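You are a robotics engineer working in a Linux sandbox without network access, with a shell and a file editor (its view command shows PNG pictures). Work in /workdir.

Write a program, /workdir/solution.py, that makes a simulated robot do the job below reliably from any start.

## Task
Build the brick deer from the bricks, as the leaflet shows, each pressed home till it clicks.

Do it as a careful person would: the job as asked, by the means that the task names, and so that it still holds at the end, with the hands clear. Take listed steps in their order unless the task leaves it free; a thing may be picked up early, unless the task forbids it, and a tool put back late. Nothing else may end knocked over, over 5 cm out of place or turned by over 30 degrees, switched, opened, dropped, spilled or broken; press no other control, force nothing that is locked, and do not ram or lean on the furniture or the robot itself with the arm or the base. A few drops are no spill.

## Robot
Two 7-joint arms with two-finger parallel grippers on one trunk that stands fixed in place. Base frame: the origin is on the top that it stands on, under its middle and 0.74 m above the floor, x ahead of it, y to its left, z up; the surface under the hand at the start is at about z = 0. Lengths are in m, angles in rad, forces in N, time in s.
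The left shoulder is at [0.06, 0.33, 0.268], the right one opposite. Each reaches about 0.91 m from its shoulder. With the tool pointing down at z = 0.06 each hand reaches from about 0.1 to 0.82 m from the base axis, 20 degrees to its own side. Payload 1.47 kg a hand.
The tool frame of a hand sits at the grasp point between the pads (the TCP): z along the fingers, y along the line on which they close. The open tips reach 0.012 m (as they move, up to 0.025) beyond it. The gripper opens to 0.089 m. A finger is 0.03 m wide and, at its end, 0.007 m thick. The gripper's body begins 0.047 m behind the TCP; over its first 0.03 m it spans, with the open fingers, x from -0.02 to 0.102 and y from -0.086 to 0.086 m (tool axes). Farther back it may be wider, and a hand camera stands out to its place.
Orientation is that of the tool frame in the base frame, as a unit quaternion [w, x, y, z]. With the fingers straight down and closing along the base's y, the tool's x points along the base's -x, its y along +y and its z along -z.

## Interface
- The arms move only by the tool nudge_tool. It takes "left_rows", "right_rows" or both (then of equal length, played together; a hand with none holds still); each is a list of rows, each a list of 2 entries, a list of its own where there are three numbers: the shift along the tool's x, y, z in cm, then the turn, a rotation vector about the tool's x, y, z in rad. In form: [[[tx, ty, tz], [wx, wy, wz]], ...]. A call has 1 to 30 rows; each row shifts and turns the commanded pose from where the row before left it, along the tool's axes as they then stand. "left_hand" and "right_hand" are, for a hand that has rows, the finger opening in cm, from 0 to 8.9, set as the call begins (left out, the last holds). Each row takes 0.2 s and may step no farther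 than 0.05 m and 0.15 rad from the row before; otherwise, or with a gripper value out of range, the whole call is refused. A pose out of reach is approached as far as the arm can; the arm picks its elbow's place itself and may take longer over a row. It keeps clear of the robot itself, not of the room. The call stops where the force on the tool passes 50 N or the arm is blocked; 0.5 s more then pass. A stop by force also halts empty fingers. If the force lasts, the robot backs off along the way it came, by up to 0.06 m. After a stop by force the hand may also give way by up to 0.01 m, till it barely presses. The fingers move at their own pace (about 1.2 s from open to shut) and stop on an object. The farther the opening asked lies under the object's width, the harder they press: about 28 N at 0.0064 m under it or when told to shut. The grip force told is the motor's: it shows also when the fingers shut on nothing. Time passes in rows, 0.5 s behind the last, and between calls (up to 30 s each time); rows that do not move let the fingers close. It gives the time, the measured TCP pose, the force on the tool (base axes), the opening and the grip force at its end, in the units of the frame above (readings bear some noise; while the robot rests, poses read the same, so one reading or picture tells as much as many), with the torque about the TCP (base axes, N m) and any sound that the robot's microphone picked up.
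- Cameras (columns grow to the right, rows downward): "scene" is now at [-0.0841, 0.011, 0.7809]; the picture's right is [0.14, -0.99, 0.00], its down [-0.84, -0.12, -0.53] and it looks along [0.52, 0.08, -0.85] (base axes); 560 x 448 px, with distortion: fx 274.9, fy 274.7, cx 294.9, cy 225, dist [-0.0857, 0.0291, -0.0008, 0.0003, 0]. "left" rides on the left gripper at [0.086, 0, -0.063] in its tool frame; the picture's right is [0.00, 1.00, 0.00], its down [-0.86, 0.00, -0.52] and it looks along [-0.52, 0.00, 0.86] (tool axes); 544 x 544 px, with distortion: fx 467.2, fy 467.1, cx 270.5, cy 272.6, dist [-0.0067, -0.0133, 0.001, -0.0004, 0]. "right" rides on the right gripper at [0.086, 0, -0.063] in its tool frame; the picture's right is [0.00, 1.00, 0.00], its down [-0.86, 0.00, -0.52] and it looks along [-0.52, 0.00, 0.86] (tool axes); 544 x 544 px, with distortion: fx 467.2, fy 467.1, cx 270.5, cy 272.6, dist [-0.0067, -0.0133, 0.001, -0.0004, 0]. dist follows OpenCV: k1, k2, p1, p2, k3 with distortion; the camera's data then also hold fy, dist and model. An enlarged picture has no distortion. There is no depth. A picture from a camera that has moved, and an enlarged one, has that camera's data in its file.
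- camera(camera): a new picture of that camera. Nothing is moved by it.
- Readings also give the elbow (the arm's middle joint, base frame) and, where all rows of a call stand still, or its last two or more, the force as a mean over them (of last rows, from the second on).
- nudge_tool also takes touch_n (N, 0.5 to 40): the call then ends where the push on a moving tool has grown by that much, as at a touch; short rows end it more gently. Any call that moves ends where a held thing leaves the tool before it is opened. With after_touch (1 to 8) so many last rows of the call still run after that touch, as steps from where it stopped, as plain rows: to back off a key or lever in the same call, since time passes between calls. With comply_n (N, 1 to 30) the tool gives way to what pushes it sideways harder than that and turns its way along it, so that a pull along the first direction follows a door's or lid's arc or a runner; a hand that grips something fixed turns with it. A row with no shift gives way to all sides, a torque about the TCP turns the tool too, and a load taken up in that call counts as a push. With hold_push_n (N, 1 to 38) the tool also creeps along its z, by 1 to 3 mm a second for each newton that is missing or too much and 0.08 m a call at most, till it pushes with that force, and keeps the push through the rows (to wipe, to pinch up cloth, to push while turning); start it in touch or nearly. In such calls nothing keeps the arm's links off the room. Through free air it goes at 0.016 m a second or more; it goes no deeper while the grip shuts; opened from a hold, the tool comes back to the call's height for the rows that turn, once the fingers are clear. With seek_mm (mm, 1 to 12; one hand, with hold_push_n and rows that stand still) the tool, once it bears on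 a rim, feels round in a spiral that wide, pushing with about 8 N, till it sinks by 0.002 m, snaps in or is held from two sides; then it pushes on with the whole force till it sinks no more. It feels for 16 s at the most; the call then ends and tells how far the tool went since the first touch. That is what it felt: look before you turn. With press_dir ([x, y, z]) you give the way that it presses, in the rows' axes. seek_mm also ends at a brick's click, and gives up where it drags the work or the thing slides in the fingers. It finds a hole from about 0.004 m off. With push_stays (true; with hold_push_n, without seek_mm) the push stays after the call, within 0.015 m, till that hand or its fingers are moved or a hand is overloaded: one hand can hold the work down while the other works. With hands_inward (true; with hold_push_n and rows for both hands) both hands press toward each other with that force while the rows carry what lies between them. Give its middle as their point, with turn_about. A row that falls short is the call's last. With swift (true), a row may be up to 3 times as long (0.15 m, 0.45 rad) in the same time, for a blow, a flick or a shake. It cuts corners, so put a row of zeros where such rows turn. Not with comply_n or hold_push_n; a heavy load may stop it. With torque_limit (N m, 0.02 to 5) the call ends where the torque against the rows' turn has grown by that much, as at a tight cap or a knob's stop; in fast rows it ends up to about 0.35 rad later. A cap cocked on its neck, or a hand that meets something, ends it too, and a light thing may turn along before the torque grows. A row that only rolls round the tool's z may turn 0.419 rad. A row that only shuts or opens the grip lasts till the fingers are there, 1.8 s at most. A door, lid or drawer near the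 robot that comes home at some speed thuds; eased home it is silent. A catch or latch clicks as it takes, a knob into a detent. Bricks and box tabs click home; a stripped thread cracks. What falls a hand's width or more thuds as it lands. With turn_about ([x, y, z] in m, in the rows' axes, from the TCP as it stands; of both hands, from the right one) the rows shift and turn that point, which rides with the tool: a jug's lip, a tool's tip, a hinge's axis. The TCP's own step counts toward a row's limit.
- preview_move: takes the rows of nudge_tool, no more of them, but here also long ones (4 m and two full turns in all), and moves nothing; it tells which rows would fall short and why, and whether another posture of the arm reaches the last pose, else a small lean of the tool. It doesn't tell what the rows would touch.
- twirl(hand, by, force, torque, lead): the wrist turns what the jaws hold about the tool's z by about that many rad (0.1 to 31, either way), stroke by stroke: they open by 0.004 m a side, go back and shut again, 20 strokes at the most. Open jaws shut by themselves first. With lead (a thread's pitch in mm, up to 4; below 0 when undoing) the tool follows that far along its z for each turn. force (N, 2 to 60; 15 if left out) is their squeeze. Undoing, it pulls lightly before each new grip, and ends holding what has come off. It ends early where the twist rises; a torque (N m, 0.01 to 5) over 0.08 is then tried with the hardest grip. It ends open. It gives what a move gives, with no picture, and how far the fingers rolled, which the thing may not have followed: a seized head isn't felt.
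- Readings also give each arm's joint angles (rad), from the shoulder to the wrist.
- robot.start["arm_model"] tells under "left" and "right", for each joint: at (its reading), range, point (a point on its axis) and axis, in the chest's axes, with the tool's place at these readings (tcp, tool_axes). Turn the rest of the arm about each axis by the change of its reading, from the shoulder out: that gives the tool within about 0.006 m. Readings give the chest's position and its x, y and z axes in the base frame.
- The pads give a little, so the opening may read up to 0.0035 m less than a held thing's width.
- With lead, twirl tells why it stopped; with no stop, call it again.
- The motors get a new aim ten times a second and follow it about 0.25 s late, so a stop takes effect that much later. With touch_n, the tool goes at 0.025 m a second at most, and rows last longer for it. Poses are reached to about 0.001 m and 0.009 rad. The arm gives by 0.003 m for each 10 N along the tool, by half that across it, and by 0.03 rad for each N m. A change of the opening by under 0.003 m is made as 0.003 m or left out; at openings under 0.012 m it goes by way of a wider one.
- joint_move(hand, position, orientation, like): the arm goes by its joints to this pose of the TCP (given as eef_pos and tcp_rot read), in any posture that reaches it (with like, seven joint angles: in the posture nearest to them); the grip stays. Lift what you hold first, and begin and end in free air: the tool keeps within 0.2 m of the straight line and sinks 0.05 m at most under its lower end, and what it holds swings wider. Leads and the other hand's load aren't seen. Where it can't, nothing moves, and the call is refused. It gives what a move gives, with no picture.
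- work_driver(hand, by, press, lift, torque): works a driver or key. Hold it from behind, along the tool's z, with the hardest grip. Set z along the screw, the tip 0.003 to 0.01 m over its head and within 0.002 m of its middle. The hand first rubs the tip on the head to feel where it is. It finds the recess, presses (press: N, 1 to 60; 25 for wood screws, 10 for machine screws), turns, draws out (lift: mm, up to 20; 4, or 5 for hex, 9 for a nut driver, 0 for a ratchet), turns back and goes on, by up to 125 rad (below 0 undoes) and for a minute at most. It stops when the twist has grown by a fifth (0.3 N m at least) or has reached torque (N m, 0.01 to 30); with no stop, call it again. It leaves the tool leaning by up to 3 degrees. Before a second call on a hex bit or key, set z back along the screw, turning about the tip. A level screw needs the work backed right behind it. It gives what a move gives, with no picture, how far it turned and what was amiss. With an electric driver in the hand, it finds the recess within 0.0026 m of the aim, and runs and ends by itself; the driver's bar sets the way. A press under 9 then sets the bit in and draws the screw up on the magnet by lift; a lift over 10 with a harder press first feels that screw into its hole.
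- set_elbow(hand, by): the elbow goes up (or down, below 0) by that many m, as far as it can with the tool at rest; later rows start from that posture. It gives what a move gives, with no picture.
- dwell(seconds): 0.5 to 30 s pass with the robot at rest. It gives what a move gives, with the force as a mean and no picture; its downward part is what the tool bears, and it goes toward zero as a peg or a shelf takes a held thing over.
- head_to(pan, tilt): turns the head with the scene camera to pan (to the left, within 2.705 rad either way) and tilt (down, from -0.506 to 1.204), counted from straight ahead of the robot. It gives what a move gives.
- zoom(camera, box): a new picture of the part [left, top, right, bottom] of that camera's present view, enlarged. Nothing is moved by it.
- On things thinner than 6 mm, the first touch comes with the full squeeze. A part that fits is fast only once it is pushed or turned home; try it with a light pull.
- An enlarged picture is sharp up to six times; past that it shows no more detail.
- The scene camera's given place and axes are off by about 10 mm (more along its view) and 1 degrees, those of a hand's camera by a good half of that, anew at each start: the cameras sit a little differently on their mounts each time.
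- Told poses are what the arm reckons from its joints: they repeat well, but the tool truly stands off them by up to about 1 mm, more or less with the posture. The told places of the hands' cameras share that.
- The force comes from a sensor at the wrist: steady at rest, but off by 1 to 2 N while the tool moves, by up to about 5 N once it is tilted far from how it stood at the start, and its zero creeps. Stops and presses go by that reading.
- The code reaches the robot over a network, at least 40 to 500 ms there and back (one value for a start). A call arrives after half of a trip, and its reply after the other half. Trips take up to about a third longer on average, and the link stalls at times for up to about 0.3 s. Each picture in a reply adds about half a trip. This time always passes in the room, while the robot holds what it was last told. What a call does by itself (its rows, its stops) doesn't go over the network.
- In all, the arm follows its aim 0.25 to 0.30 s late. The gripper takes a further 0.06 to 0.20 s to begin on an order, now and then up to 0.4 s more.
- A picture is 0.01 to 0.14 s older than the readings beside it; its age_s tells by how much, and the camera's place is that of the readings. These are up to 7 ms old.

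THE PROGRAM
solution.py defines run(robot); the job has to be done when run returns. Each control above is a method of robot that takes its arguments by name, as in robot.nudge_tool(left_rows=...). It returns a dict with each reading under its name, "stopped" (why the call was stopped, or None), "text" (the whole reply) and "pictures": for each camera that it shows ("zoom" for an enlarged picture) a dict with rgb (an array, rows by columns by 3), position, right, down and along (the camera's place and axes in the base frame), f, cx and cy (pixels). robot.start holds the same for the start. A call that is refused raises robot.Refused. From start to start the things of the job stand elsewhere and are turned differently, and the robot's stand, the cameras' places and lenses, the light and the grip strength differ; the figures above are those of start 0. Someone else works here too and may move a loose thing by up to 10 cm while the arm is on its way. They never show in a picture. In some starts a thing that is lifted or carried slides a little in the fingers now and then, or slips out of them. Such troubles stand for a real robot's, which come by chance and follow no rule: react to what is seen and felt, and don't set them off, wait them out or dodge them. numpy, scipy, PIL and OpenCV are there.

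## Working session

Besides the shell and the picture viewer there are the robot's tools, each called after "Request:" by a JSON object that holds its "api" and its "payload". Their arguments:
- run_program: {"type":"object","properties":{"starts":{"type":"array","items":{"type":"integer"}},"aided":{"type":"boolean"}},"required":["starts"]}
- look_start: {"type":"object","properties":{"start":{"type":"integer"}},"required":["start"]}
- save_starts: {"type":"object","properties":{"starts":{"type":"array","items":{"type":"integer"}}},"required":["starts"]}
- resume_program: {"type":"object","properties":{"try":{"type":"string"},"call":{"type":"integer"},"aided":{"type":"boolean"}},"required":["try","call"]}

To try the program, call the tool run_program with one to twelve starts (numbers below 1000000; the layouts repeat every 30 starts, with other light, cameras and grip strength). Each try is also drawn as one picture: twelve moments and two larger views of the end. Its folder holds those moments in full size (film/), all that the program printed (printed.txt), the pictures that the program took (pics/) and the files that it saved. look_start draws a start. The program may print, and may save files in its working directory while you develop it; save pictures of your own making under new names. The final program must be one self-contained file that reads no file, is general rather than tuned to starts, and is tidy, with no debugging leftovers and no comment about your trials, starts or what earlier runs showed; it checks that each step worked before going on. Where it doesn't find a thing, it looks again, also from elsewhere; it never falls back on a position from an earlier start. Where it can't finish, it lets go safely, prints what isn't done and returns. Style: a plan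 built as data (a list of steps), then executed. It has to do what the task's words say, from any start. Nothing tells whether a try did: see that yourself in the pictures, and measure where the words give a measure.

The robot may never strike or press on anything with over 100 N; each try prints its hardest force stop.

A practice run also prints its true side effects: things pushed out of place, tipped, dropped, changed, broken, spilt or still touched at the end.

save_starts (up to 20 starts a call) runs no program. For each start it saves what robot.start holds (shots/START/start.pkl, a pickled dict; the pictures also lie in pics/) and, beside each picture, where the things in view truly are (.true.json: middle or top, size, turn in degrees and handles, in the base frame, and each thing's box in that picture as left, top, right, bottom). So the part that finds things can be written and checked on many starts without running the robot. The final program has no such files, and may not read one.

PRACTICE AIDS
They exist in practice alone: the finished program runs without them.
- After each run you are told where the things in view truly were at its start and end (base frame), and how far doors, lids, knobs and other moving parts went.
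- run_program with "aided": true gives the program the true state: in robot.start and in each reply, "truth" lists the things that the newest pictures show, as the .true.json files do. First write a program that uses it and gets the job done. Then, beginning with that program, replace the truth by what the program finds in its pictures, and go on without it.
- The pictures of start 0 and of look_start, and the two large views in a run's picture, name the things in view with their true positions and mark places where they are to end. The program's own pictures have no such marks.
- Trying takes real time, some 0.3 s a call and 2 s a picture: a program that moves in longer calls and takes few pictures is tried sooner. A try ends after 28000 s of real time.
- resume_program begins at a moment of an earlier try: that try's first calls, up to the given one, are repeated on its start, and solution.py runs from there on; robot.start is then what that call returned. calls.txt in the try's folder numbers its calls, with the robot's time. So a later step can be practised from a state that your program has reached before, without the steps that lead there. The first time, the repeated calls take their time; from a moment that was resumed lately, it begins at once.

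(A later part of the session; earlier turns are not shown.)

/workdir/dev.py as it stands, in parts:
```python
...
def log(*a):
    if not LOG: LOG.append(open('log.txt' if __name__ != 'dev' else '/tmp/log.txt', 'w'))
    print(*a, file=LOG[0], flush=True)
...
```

Request:
{"api": "run_program", "payload": {"starts": [8,10,13,17,0,29,22,3]}}

```text
start 8: the program ran to its end; ended at 1264 s after 858 calls; force stops 0; side effects: none; picture: runs/026_start8/film.png
truly, at the start (base frame, m): green base plate middle [0.283, 0.035, 0.005], turned -88.0 degrees; black two-by-two brick middle [0.162, 0.038, 0.012], turned -156.0 degrees; brown two-by-two brick middle [0.271, -0.157, 0.012], turned -74.0 degrees; brown two-by-two brick middle [0.184, 0.297, 0.012], turned 139.0 degrees; brown two-by-six brick middle [0.443, 0.057, 0.012], turned -83.0 degrees; white two-by-two sloped brick middle [0.544, 0.311, 0.012], turned -127.0 degrees; white two-by-two brick middle [0.381, 0.125, 0.012], turned -127.0 degrees; brown two-by-two brick middle [0.244, 0.321, 0.012], turned 37.0 degrees; brown two-by-three brick middle [0.387, 0.35, 0.012], turned -43.0 degrees; brown two-by-four building plate middle [0.359, -0.283, 0.005], turned 90.0 degrees; beige one-by-two brick middle [0.439, 0.147, 0.012], turned -141.0 degrees; beige one-by-two brick middle [0.124, -0.17, 0.012], turned 72.0 degrees; beige one-by-four building plate middle [0.182, -0.177, 0.005], turned -77.0 degrees; beige one-by-four building plate middle [0.172, 0.097, 0.005], turned 28.0 degrees; leaflet middle [0.626, 0.049, 0.133], turned -79.0 degrees; plastic cup middle [0.67, 0.53, 0.048], turned -90.0 degrees
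truly, at the end (base frame, m): green base plate middle [0.272, 0.034, 0.005], turned -85.0 degrees; black two-by-two brick middle [0.275, 0.002, 0.018], turned 95.0 degrees; black two-by-two brick middle [0.27, 0.065, 0.018], turned -85.0 degrees; brown two-by-two brick middle [0.275, 0.002, 0.037], turned -85.0 degrees; brown two-by-two brick middle [0.27, 0.066, 0.095], turned 95.0 degrees; brown two-by-six brick middle [0.273, 0.034, 0.057], turned 95.0 degrees; white two-by-two sloped brick middle [0.275, 0.002, 0.076], turned 95.0 degrees; white two-by-two brick middle [0.27, 0.066, 0.076], turned -85.0 degrees; brown two-by-two brick middle [0.27, 0.065, 0.037], turned 95.0 degrees; brown two-by-three brick middle [0.269, 0.074, 0.114], turned -85.0 degrees; brown two-by-four building plate middle [0.27, 0.066, 0.127], turned 5.0 degrees; beige one-by-two brick middle [0.294, 0.068, 0.14], turned -85.0 degrees; beige one-by-two brick middle [0.246, 0.064, 0.14], turned -85.0 degrees; beige one-by-four building plate middle [0.294, 0.068, 0.153], turned 95.0 degrees; beige one-by-four building plate middle [0.246, 0.064, 0.153], turned 94.0 degrees
The deer is built.

start 10: the program ran to its end; ended at 1175 s after 813 calls; force stops 0; side effects: none; picture: runs/026_start10/film.png
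truly, at the start (base frame, m): green base plate middle [0.403, -0.14, 0.005], turned -168.0 degrees; black two-by-two brick middle [0.577, 0.044, 0.012], turned 169.0 degrees; black two-by-two brick middle [0.244, 0.009, 0.012], turned 120.0 degrees; brown two-by-two brick middle [0.712, -0.013, 0.012], turned 60.0 degrees; brown two-by-two brick middle [0.479, 0.066, 0.012], turned -175.0 degrees; brown two-by-six brick middle [0.644, 0.041, 0.012], turned -75.0 degrees; white two-by-two sloped brick middle [0.305, 0.012, 0.012], turned -14.0 degrees; white two-by-two brick middle [0.087, 0.021, 0.012], turned -65.0 degrees; brown two-by-two brick middle [0.395, -0.017, 0.012], turned -50.0 degrees; brown two-by-three brick middle [0.192, 0.152, 0.012], turned 126.0 degrees; brown two-by-four building plate middle [0.796, -0.139, 0.005], turned 110.0 degrees; beige one-by-two brick middle [0.306, 0.1, 0.012], turned -65.0 degrees; beige one-by-two brick middle [0.627, -0.162, 0.012], turned -8.0 degrees; beige one-by-four building plate middle [0.473, -0.033, 0.005], turned -178.0 degrees; beige one-by-four building plate middle [0.098, 0.181, 0.005], turned -110.0 degrees; leaflet middle [0.377, 0.353, 0.133], turned -3.0 degrees
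truly, at the end (base frame, m): green base plate middle [0.391, -0.144, 0.005], turned -168.0 degrees; black two-by-two brick middle [0.422, -0.138, 0.018], turned 12.0 degrees; black two-by-two brick middle [0.359, -0.151, 0.018], turned 102.0 degrees; brown two-by-two brick middle [0.422, -0.138, 0.095], turned 102.0 degrees; brown two-by-two brick middle [0.422, -0.138, 0.037], turned 12.0 degrees; brown two-by-six brick middle [0.39, -0.144, 0.057], turned -168.0 degrees; white two-by-two sloped brick middle [0.359, -0.151, 0.076], turned 12.0 degrees; white two-by-two brick middle [0.422, -0.138, 0.076], turned 12.0 degrees; brown two-by-two brick middle [0.359, -0.151, 0.037], turned 12.0 degrees; brown two-by-three brick middle [0.43, -0.136, 0.114], turned 12.0 degrees; brown two-by-four building plate middle [0.422, -0.138, 0.127], turned -78.0 degrees; beige one-by-two brick middle [0.427, -0.161, 0.14], turned -168.0 degrees; beige one-by-two brick middle [0.417, -0.114, 0.14], turned -168.0 degrees; beige one-by-four building plate middle [0.427, -0.161, 0.153], turned -168.0 degrees; beige one-by-four building plate middle [0.417, -0.114, 0.153], turned 12.0 degrees
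tail: the right hand was stopped on its way down
tail: the white slope is not where it was
left antler's top: no beige 1x4 plate is to be found
The deer is built.

start 13: the program ran to its end; ended at 1070 s after 747 calls; force stops 0; side effects: none; picture: runs/026_start13/film.png
truly, at the start (base frame, m): green base plate middle [0.473, -0.078, 0.005], turned -178.0 degrees; black two-by-two brick middle [0.242, 0.169, 0.012], turned -46.0 degrees; black two-by-two brick middle [0.771, -0.004, 0.012], turned -126.0 degrees; brown two-by-two brick middle [0.393, 0.17, 0.012], turned 53.0 degrees; brown two-by-two brick middle [0.722, -0.218, 0.012], turned 67.0 degrees; brown two-by-six brick middle [0.302, -0.081, 0.012], turned -36.0 degrees; white two-by-two sloped brick middle [0.891, -0.204, 0.012], turned 79.0 degrees; white two-by-two brick middle [0.809, -0.085, 0.012], turned -123.0 degrees; brown two-by-two brick middle [0.678, -0.149, 0.012], turned -126.0 degrees; brown two-by-three brick middle [0.55, 0.019, 0.012], turned 44.0 degrees; brown two-by-four building plate middle [0.195, -0.043, 0.005], turned 82.0 degrees; beige one-by-two brick middle [0.676, -0.041, 0.012], turned -150.0 degrees; beige one-by-two brick middle [0.49, 0.078, 0.012], turned 12.0 degrees; beige one-by-four building plate middle [0.466, 0.158, 0.005], turned 96.0 degrees; beige one-by-four building plate middle [0.64, 0.194, 0.005], turned -158.0 degrees; leaflet middle [0.446, -0.335, 0.133], turned -172.0 degrees
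truly, at the end (base frame, m): green base plate middle [0.463, -0.08, 0.005], turned -178.0 degrees; black two-by-two brick middle [0.495, -0.079, 0.018], turned -88.0 degrees; black two-by-two brick middle [0.431, -0.082, 0.018], turned 92.0 degrees; brown two-by-two brick middle [0.431, -0.082, 0.037], turned 2.0 degrees; brown two-by-two brick middle [0.495, -0.079, 0.095], turned 2.0 degrees; brown two-by-six brick middle [0.463, -0.08, 0.057], turned -178.0 degrees; white two-by-two sloped brick middle [0.431, -0.082, 0.076], turned 2.0 degrees; white two-by-two brick middle [0.495, -0.079, 0.076], turned 92.0 degrees; brown two-by-two brick middle [0.495, -0.079, 0.037], turned -88.0 degrees; brown two-by-three brick middle [0.503, -0.079, 0.114], turned -178.0 degrees; brown two-by-four building plate middle [0.495, -0.08, 0.127], turned 92.0 degrees; beige one-by-two brick middle [0.494, -0.056, 0.14], turned -178.0 degrees; beige one-by-two brick middle [0.496, -0.104, 0.14], turned -178.0 degrees; beige one-by-four building plate middle [0.494, -0.056, 0.153], turned 2.0 degrees; beige one-by-four building plate middle [0.496, -0.104, 0.153], turned 2.0 degrees
tail: the white slope is not where it was
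brow: there is no clear way for the left arm
The deer is built.

start 17: the program ran to its end; ended at 1338 s after 809 calls; force stops 0; side effects: none; picture: runs/026_start17/film.png
truly, at the start (base frame, m): green base plate middle [0.398, -0.082, 0.005], turned -83.0 degrees; black two-by-two brick middle [0.607, 0.086, 0.012], turned 25.0 degrees; black two-by-two brick middle [0.249, -0.033, 0.012], turned 17.0 degrees; brown two-by-two brick middle [0.423, 0.176, 0.012], turned -89.0 degrees; brown two-by-two brick middle [0.22, 0.128, 0.012], turned -63.0 degrees; brown two-by-six brick middle [0.684, 0.213, 0.012], turned -4.0 degrees; white two-by-two sloped brick middle [0.109, -0.184, 0.012], turned 155.0 degrees; white two-by-two brick middle [0.246, -0.13, 0.012], turned -46.0 degrees; brown two-by-two brick middle [0.163, 0.115, 0.012], turned 170.0 degrees; brown two-by-three brick middle [0.024, 0.15, 0.012], turned -143.0 degrees; brown two-by-four building plate middle [0.738, -0.07, 0.005], turned -29.0 degrees; beige one-by-two brick middle [0.297, 0.105, 0.012], turned -99.0 degrees; beige one-by-two brick middle [0.547, -0.122, 0.012], turned -45.0 degrees; beige one-by-four building plate middle [0.651, -0.094, 0.005], turned 123.0 degrees; beige one-by-four building plate middle [0.094, -0.017, 0.005], turned -87.0 degrees; leaflet middle [0.376, 0.34, 0.133], turned -7.0 degrees
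truly, at the end (base frame, m): green base plate middle [0.385, -0.078, 0.005], turned -82.0 degrees; black two-by-two brick middle [0.39, -0.11, 0.018], turned -172.0 degrees; black two-by-two brick middle [0.381, -0.047, 0.018], turned 8.0 degrees; brown two-by-two brick middle [0.38, -0.047, 0.095], turned -172.0 degrees; brown two-by-two brick middle [0.39, -0.11, 0.037], turned 8.0 degrees; brown two-by-six brick middle [0.385, -0.078, 0.057], turned -82.0 degrees; white two-by-two sloped brick middle [0.389, -0.11, 0.076], turned 98.0 degrees; white two-by-two brick middle [0.381, -0.047, 0.076], turned 8.0 degrees; brown two-by-two brick middle [0.381, -0.047, 0.037], turned 8.0 degrees; brown two-by-three brick middle [0.379, -0.039, 0.114], turned -82.0 degrees; brown two-by-four building plate middle [0.38, -0.047, 0.127], turned 8.0 degrees; beige one-by-two brick middle [0.356, -0.05, 0.14], turned -82.0 degrees; beige one-by-two brick middle [0.404, -0.043, 0.14], turned -82.0 degrees; beige one-by-four building plate middle [0.404, -0.043, 0.153], turned -82.0 degrees; beige one-by-four building plate middle [0.356, -0.05, 0.152], turned -82.0 degrees
brow: the left arm was stopped: stopped (left hand): the held thing left the tool; the commanded pose is now the measured one
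The deer is built.

start 0: the program ran to its end; ended at 1384 s after 688 calls; force stops 0; side effects: none; picture: runs/026_start0/film.png
truly, at the start (base frame, m): green base plate middle [0.468, 0.031, 0.005], turned 8.0 degrees; black two-by-two brick middle [0.276, 0.102, 0.012], turned -90.0 degrees; black two-by-two brick middle [0.648, 0.003, 0.012], turned 15.0 degrees; brown two-by-two brick middle [0.197, 0.099, 0.012], turned -179.0 degrees; brown two-by-two brick middle [0.838, -0.197, 0.012], turned 128.0 degrees; brown two-by-six brick middle [0.212, -0.011, 0.012], turned 40.0 degrees; white two-by-two sloped brick middle [0.635, 0.242, 0.012], turned -117.0 degrees; white two-by-two brick middle [0.675, -0.059, 0.012], turned -5.0 degrees; brown two-by-two brick middle [0.614, -0.115, 0.012], turned -20.0 degrees; brown two-by-three brick middle [0.757, -0.084, 0.012], turned -57.0 degrees; brown two-by-four building plate middle [0.5, -0.116, 0.005], turned -19.0 degrees; beige one-by-two brick middle [0.735, -0.012, 0.012], turned -51.0 degrees; beige one-by-two brick middle [0.455, 0.172, 0.012], turned 44.0 degrees; beige one-by-four building plate middle [0.403, -0.161, 0.005], turned 116.0 degrees; beige one-by-four building plate middle [0.743, 0.126, 0.005], turned -24.0 degrees; leaflet middle [0.434, -0.35, 0.133], turned 178.0 degrees
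truly, at the end (base frame, m): green base plate middle [0.468, 0.032, 0.005], turned 8.0 degrees; black two-by-two brick middle [0.436, 0.028, 0.018], turned 8.0 degrees; black two-by-two brick middle [0.645, -0.033, 0.017], turned -13.0 degrees; brown two-by-two brick middle [0.197, 0.099, 0.012], turned -179.0 degrees; brown two-by-two brick middle [0.838, -0.197, 0.012], turned 128.0 degrees; brown two-by-six brick middle [0.212, -0.011, 0.012], turned 40.0 degrees; white two-by-two sloped brick middle [0.635, 0.242, 0.012], turned -117.0 degrees; white two-by-two brick middle [0.675, -0.06, 0.012], turned -4.0 degrees; brown two-by-two brick middle [0.614, -0.115, 0.012], turned -20.0 degrees; brown two-by-three brick middle [0.757, -0.084, 0.012], turned -57.0 degrees; brown two-by-four building plate middle [0.5, -0.116, 0.005], turned -19.0 degrees; beige one-by-two brick middle [0.735, -0.012, 0.012], turned -51.0 degrees; beige one-by-two brick middle [0.455, 0.172, 0.012], turned 44.0 degrees; beige one-by-four building plate middle [0.403, -0.161, 0.005], turned 116.0 degrees; beige one-by-four building plate middle [0.743, 0.126, 0.005], turned -24.0 degrees
hind hoof: test drop
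front hoof: the black 2x2 is not where it was
front hoof: the black 2x2 is not where it was
front hoof: the black 2x2 is not where it was
front hoof: no black 2x2 is to be found
front hoof: no black 2x2 is to be found
front hoof: no black 2x2 is to be found
front hoof: the black 2x2 is not where it was
front hoof: the black 2x2 is not where it was
front hoof: no black 2x2 is to be found
front hoof: no black 2x2 is to be found
front hoof: no black 2x2 is to be found
front hoof: no black 2x2 is to be found
front hoof: no black 2x2 is to be found
front hoof: no black 2x2 is to be found
front hoof: no black 2x2 is to be found
front hoof: no black 2x2 is to be found
Not done: front hoof, hind leg, front leg, body, tail, chest, neck, head, brow, right antler's stem, left antler's stem, right antler's top, left antler's top, firming the tail, firming the left antler's top

start 29: the program ran to its end; ended at 2086 s after 1155 calls; force stops 0; side effects: none; picture: runs/026_start29/film.png
truly, at the start (base frame, m): green base plate middle [0.535, -0.137, 0.005], turned 86.0 degrees; black two-by-two brick middle [0.204, -0.055, 0.012], turned 20.0 degrees; black two-by-two brick middle [0.534, 0.025, 0.012], turned -13.0 degrees; brown two-by-two brick middle [0.355, -0.137, 0.012], turned -9.0 degrees; brown two-by-two brick middle [0.652, 0.193, 0.012], turned 72.0 degrees; brown two-by-six brick middle [0.392, 0.017, 0.012], turned -10.0 degrees; white two-by-two sloped brick middle [0.675, 0.04, 0.012], turned 74.0 degrees; white two-by-two brick middle [0.731, -0.075, 0.012], turned 117.0 degrees; brown two-by-two brick middle [0.823, 0.092, 0.012], turned 56.0 degrees; brown two-by-three brick middle [0.535, 0.122, 0.012], turned 98.0 degrees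; brown two-by-four building plate middle [0.423, -0.14, 0.005], turned 129.0 degrees; beige one-by-two brick middle [0.685, -0.189, 0.012], turned -103.0 degrees; beige one-by-two brick middle [0.655, -0.044, 0.012], turned 94.0 degrees; beige one-by-four building plate middle [0.659, -0.132, 0.005], turned -18.0 degrees; beige one-by-four building plate middle [0.866, -0.093, 0.005], turned 119.0 degrees; leaflet middle [0.585, -0.359, 0.133], turned 179.0 degrees
truly, at the end (base frame, m): green base plate middle [0.527, -0.137, 0.005], turned 86.0 degrees; black two-by-two brick middle [0.53, -0.105, 0.018], turned -4.0 degrees; black two-by-two brick middle [0.525, -0.168, 0.018], turned -4.0 degrees; brown two-by-two brick middle [0.53, -0.105, 0.037], turned 176.0 degrees; brown two-by-two brick middle [0.525, -0.168, 0.037], turned -94.0 degrees; brown two-by-six brick middle [0.527, -0.136, 0.057], turned 86.0 degrees; white two-by-two sloped brick middle [0.525, -0.168, 0.076], turned 86.0 degrees; white two-by-two brick middle [0.53, -0.105, 0.076], turned -94.0 degrees; brown two-by-two brick middle [0.855, -0.01, 0.016], turned 70.0 degrees; brown two-by-three brick middle [0.535, 0.122, 0.012], turned 98.0 degrees; brown two-by-four building plate middle [0.423, -0.14, 0.005], turned 129.0 degrees; beige one-by-two brick middle [0.685, -0.189, 0.012], turned -103.0 degrees; beige one-by-two brick middle [0.655, -0.044, 0.012], turned 94.0 degrees; beige one-by-four building plate middle [0.659, -0.132, 0.005], turned -18.0 degrees; beige one-by-four building plate middle [0.866, -0.093, 0.005], turned 119.0 degrees
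hind hoof: test drop
front hoof: test drop
hind leg: test drop
front leg: test drop
body: the brown 2x6 is not where it was
body: the brown 2x6 is not where it was
body: test drop
tail: test drop
chest: test drop
neck: the brown 2x2 is not where it was
neck: no brown 2x2 is to be found
neck: no brown 2x2 is to be found
neck: no brown 2x2 is to be found
neck: no brown 2x2 is to be found
neck: no brown 2x2 is to be found
neck: no brown 2x2 is to be found
neck: no brown 2x2 is to be found
neck: no brown 2x2 is to be found
neck: no brown 2x2 is to be found
neck: no brown 2x2 is to be found
neck: no brown 2x2 is to be found
neck: no brown 2x2 is to be found
neck: no brown 2x2 is to be found
neck: no brown 2x2 is to be found
neck: no brown 2x2 is to be found
Not done: neck, head, brow, right antler's stem, left antler's stem, right antler's top, left antler's top, firming the tail, firming the left antler's top

start 22: the program ran to its end; ended at 1495 s after 799 calls; force stops 0; side effects: none; picture: runs/026_start22/film.png
truly, at the start (base frame, m): green base plate middle [0.355, 0.142, 0.005], turned 141.0 degrees; black two-by-two brick middle [0.365, 0.303, 0.012], turned -22.0 degrees; black two-by-two brick middle [0.483, 0.63, 0.012], turned 156.0 degrees; brown two-by-two brick middle [0.193, -0.138, 0.012], turned 61.0 degrees; brown two-by-two brick middle [0.381, 0.441, 0.012], turned 2.0 degrees; brown two-by-six brick middle [0.048, 0.122, 0.012], turned -41.0 degrees; white two-by-two sloped brick middle [0.677, 0.266, 0.012], turned 21.0 degrees; white two-by-two brick middle [0.65, 0.338, 0.012], turned 69.0 degrees; brown two-by-two brick middle [0.505, 0.205, 0.012], turned -141.0 degrees; brown two-by-three brick middle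 [0.481, 0.487, 0.012], turned 6.0 degrees; brown two-by-four building plate middle [0.193, 0.2, 0.005], turned 116.0 degrees; beige one-by-two brick middle [0.585, 0.518, 0.012], turned -41.0 degrees; beige one-by-two brick middle [0.25, 0.359, 0.012], turned 15.0 degrees; beige one-by-four building plate middle [0.195, 0.004, 0.005], turned -82.0 degrees; beige one-by-four building plate middle [0.442, 0.384, 0.005], turned 80.0 degrees; leaflet middle [0.517, -0.033, 0.133], turned -136.0 degrees
truly, at the end (base frame, m): green base plate middle [0.354, 0.142, 0.005], turned 141.0 degrees; black two-by-two brick middle [0.21, 0.001, 0.019], turned -134.0 degrees; black two-by-two brick middle [0.379, 0.122, 0.018], turned 141.0 degrees; brown two-by-two brick middle [0.193, -0.138, 0.012], turned 61.0 degrees; brown two-by-two brick middle [0.381, 0.441, 0.012], turned 2.0 degrees; brown two-by-six brick middle [0.048, 0.122, 0.012], turned -41.0 degrees; white two-by-two sloped brick middle [0.677, 0.266, 0.012], turned 21.0 degrees; white two-by-two brick middle [0.65, 0.338, 0.012], turned 69.0 degrees; brown two-by-two brick middle [0.505, 0.205, 0.012], turned -141.0 degrees; brown two-by-three brick middle [0.481, 0.487, 0.012], turned 6.0 degrees; brown two-by-four building plate middle [0.193, 0.2, 0.005], turned 116.0 degrees; beige one-by-two brick middle [0.585, 0.518, 0.012], turned -41.0 degrees; beige one-by-two brick middle [0.25, 0.359, 0.012], turned 15.0 degrees; beige one-by-four building plate middle [0.195, 0.004, 0.005], turned -82.0 degrees; beige one-by-four building plate middle [0.442, 0.384, 0.005], turned 80.0 degrees
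hind hoof: test drop
hind hoof: the black 2x2 is not where it was
front hoof: the black 2x2 is not where it was
front hoof: the beige 1x4 plate is not where it was
front hoof: the black 2x2 is not where it was
front hoof: no black 2x2 is to be found
front hoof: no black 2x2 is to be found
front hoof: no black 2x2 is to be found
front hoof: no black 2x2 is to be found
front hoof: the beige 1x4 plate is not where it was
front hoof: the beige 1x4 plate is not where it was
front hoof: no black 2x2 is to be found
front hoof: no black 2x2 is to be found
front hoof: no black 2x2 is to be found
front hoof: no black 2x2 is to be found
front hoof: no black 2x2 is to be found
front hoof: the beige 1x4 plate is not where it was
front hoof: the black 2x2 is not where it was
Not done: front hoof, hind leg, front leg, body, tail, chest, neck, head, brow, right antler's stem, left antler's stem, right antler's top, left antler's top, firming the tail, firming the left antler's top

start 3: the program ran to its end; ended at 1252 s after 665 calls; force stops 0; side effects: none; picture: runs/026_start3/film.png
truly, at the start (base frame, m): green base plate middle [0.522, 0.064, 0.005], turned 95.0 degrees; black two-by-two brick middle [0.306, -0.108, 0.012], turned 91.0 degrees; black two-by-two brick middle [0.707, -0.019, 0.012], turned -150.0 degrees; brown two-by-two brick middle [0.353, 0.263, 0.012], turned -179.0 degrees; brown two-by-two brick middle [0.669, -0.088, 0.012], turned 144.0 degrees; brown two-by-six brick middle [0.12, 0.097, 0.012], turned 101.0 degrees; white two-by-two sloped brick middle [0.502, -0.127, 0.012], turned 57.0 degrees; white two-by-two brick middle [0.395, -0.178, 0.012], turned -128.0 degrees; brown two-by-two brick middle [0.694, 0.198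, 0.012], turned 92.0 degrees; brown two-by-three brick middle [0.733, -0.178, 0.012], turned -4.0 degrees; brown two-by-four building plate middle [0.322, 0.071, 0.005], turned 48.0 degrees; beige one-by-two brick middle [0.808, -0.136, 0.012], turned -142.0 degrees; beige one-by-two brick middle [0.425, 0.039, 0.012], turned 155.0 degrees; beige one-by-four building plate middle [0.609, 0.154, 0.005], turned 95.0 degrees; beige one-by-four building plate middle [0.593, -0.109, 0.005], turned -62.0 degrees; leaflet middle [0.545, -0.338, 0.133], turned -179.0 degrees
truly, at the end (base frame, m): green base plate middle [0.519, 0.065, 0.005], turned 93.0 degrees; black two-by-two brick middle [0.521, 0.033, 0.018], turned 93.0 degrees; black two-by-two brick middle [0.517, 0.097, 0.018], turned 93.0 degrees; brown two-by-two brick middle [0.22, 0.002, 0.016], turned 135.0 degrees; brown two-by-two brick middle [0.517, 0.097, 0.037], turned 94.0 degrees; brown two-by-six brick middle [0.582, -0.085, 0.017], turned -88.0 degrees; white two-by-two sloped brick middle [0.362, -0.037, 0.012], turned 0.0 degrees; white two-by-two brick middle [0.395, -0.178, 0.012], turned -128.0 degrees; brown two-by-two brick middle [0.521, 0.033, 0.037], turned -87.0 degrees; brown two-by-three brick middle [0.733, -0.178, 0.012], turned -4.0 degrees; brown two-by-four building plate middle [0.322, 0.071, 0.005], turned 48.0 degrees; beige one-by-two brick middle [0.808, -0.136, 0.012], turned -142.0 degrees; beige one-by-two brick middle [0.425, 0.039, 0.012], turned 155.0 degrees; beige one-by-four building plate middle [0.609, 0.154, 0.005], turned 95.0 degrees; beige one-by-four building plate middle [0.6, -0.106, 0.005], turned -77.0 degrees
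hind hoof: test drop
hind hoof: the black 2x2 is not where it was
front hoof: test drop
front hoof: the right arm was stopped: stopped (right hand): the held thing left the tool; the commanded pose is now the measured one
hind leg: test drop
front leg: test drop
body: test drop
body: the brown 2x6 is not where it was
body: the brown 2x6 is not where it was
body: the brown 2x6 is not where it was
body: the brown 2x6 is not where it was
body: no brown 2x6 is to be found
body: no brown 2x6 is to be found
body: no brown 2x6 is to be found
body: no hand can reach a brown 2x6
body: no hand can reach a brown 2x6
body: no hand can reach a brown 2x6
body: no hand can reach a brown 2x6
body: no hand can reach a brown 2x6
body: no hand can reach a brown 2x6
Not done: body, tail, chest, neck, head, brow, right antler's stem, left antler's stem, right antler's top, left antler's top, firming the tail, firming the left antler's top
```

```bash
cd /workdir; cat > lg.sh <<'E'
#!/bin/bash
# lg.sh RUN FROM [N]: short log
sed -n "/STEP $2/,\$p" runs/$1/log.txt | grep -v "travel\|   press\|  at \|BIAS\|  seat\|  held\|settle\|  touch\|survey\|HEARD.*click\|   ease" | sed 's/  */ /g' | cut -c1-150 | head -${3:-30}
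E
chmod +x lg.sh; for s in 0 22; do echo == $s; ./lg.sh 026_start$s "hind hoof" 42; done
```

```text
== 0
STEP hind hoof call 29
 take black 2x2 right [649.62 5.06 -0.01 -0. 0. 14.6 ] (0, 0, -1) to None lean 0.0 0.032 0.0
 gripped 0.0317 [-0.1 0.21 -0.02 -0.04 0.32 0.16] [-0.5 -0.2 0.4]
DROP black 2x2 [0.6496 0.0051 0.0117] 1.2 23 shot 12
SETBACK test drop
STEP hind hoof call 46
 LOST at [649.5 4.8 89.4 -84.55 -84.55 -58.15] 0.0
 take black 2x2 left [276.38 101.63 -0. -0. -0. -0.4 ] (0, 0, -1) to None lean 0.0 0.032 0.0
 gripped 0.0317 [-0.74 -0.51 -0.32 -0. 0. -0.27] [ 0. -0.2 0.2]
 confirm 177 0.76
STEP front hoof call 91
 take black 2x2 right [ 648.66 -36.17 15.76 -120.27 13.96 120.26] (1, 0, 0) to (0, 0, -1) lean -0.4 0.032 0.87
SETBACK the black 2x2 is not where it was
STEP front hoof call 97
 take black 2x2 right [ 650.29 -32.03 15.74 -120.44 13.64 120.44] (1, 0, 0) to (0, 0, -1) lean -0.4 0.032 0.87
SETBACK the black 2x2 is not where it was
STEP front hoof call 102
 take black 2x2 right [641.62 -32.32 23.36 133.8 120.4 0. ] (0, 0, 1) to (0, 1, 0) lean -0.4 0.032 1.1
SETBACK the black 2x2 is not where it was
STEP front hoof call 118
SETBACK no black 2x2 is to be found
STEP front hoof call 162
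SETBACK no black 2x2 is to be found
STEP front hoof call 205
SETBACK no black 2x2 is to be found
STEP front hoof call 258
 take black 2x2 right [ 518.27 -128.85 -0.02 -0. 0. 71.94] (0, 0, -1) to None lean 0.0 0.032 2.35
 gone black 2x2 [ 518.27 -128.85 -0.02 -0. 0. 71.94]
SETBACK the black 2x2 is not where it was
STEP front hoof call 263
 take black 2x2 left [642.35 -29.12 23.36 131.85 122.53 0. ] (0, 0, 1) to (0, 1, 0) lean -0.4 0.032 1.64
SETBACK the black 2x2 is not where it was
STEP front hoof call 270
SETBACK no black 2x2 is to be found
STEP front hoof call 317
SETBACK no black 2x2 is to be found
STEP front hoof call 362
SETBACK no black 2x2 is to be found
STEP front hoof call 414
SETBACK no black 2x2 is to be found
STEP front hoof call 463
SETBACK no black 2x2 is to be found
== 22
STEP hind hoof call 26
 take black 2x2 left [365.55 302.91 -0.01 -0. 0. 68.15] (0, 0, -1) to None lean 0.0 0.032 0.09
 gripped 0.0317 [ 1.12 0.05 1.17 0. -0. -0.1 ] [0.3 0. 0.4]
DROP black 2x2 [0.3656 0.3029 0.0117] 0.9 32 shot 12
SETBACK test drop
STEP hind hoof call 41
 LOST at [365.7 302.5 89.9 96.5 -96.35 46.66] 0.0
 take black 2x2 left [369.99 237.1 15.77 94.89 48.54 -94.81] (1, 0, 0) to (0, 0, -1) lean -0.25 0.032 1.15
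 gripped 0.0317 [ 0.11 -0.23 0.06 0.12 -0.22 -0.02] [ 0.4 -0.3 0.3]
 lay [ 207.12 -0.97 0. 0. -0. -135.14] (0, 0, -1) 1.25
 HEARD 70 nudge_tool stopped in row 9 (left hand): the force on the tool changed by as much as was asked; the commanded pose now lies on the row's lin
 laid [ 9.66 0.13 -3.93 0.06 0.1 0.08] [-0.4 -0.1 0.2]
STEP hind hoof call 73
 take black 2x2 left [ 207.12 -0.97 0. 0. -0. -135.14] (0, 0, -1) to None lean -0.0 0.032 0.0
SETBACK the black 2x2 is not where it was
STEP hind hoof call 78
 take black 2x2 left [482.6 629.64 -0.01 0. 0. 66.95] (0, 0, -1) to None lean 0.0 0.032 0.13
 gripped 0.0317 [ 0.22 0.17 -0.72 -0.18 -0.31 -0.09] [ 0.1 -0.1 0.4]
 confirm 177 0.67
STEP front hoof call 181
 take black 2x2 left [ 217.55 1.7 15.76 102.76 39.5 -102.76] (1, 0, 0) to (0, 0, -1) lean -0.55 0.032 2.68
SETBACK the black 2x2 is not where it was
STEP front hoof call 247
 take beige 1x4 plate right [194.21 3.61 -0.05 -0.01 -0. 97.91] (0, 0, -1) to (0, 0, -1) lean -0.0 0.064 0.34
SETBACK the beige 1x4 plate is not where it was
STEP front hoof call 260
 take black 2x2 left [ 216.81 2.33 15.75 102.15 40.23 -102.16] (1, 0, 0) to (0, 0, -1) lean -0.4 0.032 1.12
SETBACK the black 2x2 is not where it was
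STEP front hoof call 279
SETBACK no black 2x2 is to be found
STEP front hoof call 325
REFUSED [ 1.431 0.62 0.024 0.972 -0.138 1.398 0.677] [ 1.4301 1.002 0.1745 0.56 -0.3446 1.3568 0.7299] [0.1677 0.4113 0.2456]
SETBACK no black 2x2 is to be found
STEP front hoof call 380
SETBACK no black 2x2 is to be found
STEP front hoof call 424
SETBACK no black 2x2 is to be found
STEP front hoof call 462
 take beige 1x4 plate left [194.72 3.27 -0.01 -0. -0. 97.96] (0, 0, -1) to (0, 0, -1) lean 0.25 0.064 1.31
SETBACK the beige 1x4 plate is not where it was
STEP front hoof call 487
 take beige 1x4 plate left [195.83 2.97 0. 0. -0. 100.32] (0, 0, -1) to (0, 0, -1) lean 0.25 0.064 1.51
```

```bash
cd /workdir; ls; wc -l src/*.py; cat build.sh
```

```text
an.py
build.sh
dev.py
devlog.py
drops.py
dv.py
e1.py
e2.py
e3.py
e_drop.py
e_post.py
e_slip.py
ed.py
exp_common.py
keep_023.py
kin0.py
last.sh
lg.sh
mktruth.py
mont.py
ovl.py
pics
post1.py
post2.py
post3.py
post4.py
pr.py
rp.py
runs
shots
solution.py
src
src_025
st.py
start0
t1.py
t10.py
t11.py
t12.py
t13.py
t14.py
t15.py
t16.py
t17.py
t18.py
t2.py
t3.py
t4.py
t5.py
t6.py
t7.py
t8.py
t9.py
tab.py
tri.py
truth_data.py
    82 src/10_base.py
    34 src/15_plan.py
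   169 src/20_solids.py
   213 src/30_vision.py
   297 src/40_arms.py
   100 src/45_rig.py
   129 src/50_room.py
   146 src/55_bricks.py
   104 src/60_table.py
   296 src/65_lookout.py
   220 src/70_moves.py
   459 src/80_builder.py
  2249 total
#!/bin/bash
# [FINAL=1] build.sh [extra files appended for experiments]
cd /workdir; python3 - "$@" <<'P'
import glob,sys,os
text='\n\n'.join(open(f).read().rstrip('\n')+'\n' for f in sorted(glob.glob('src/*.py')))
if os.environ.get('FINAL'):
    text=''.join(l for l in text.splitlines(True) if not l.rstrip().endswith('#dev'))
else:
    text+='\n\n'+open('devlog.py').read()
open('dev.py','w').write(text)
for f in sys.argv[1:]: text+='\n\n'+open(f).read()
open('solution.py','w').write(text)
P
```

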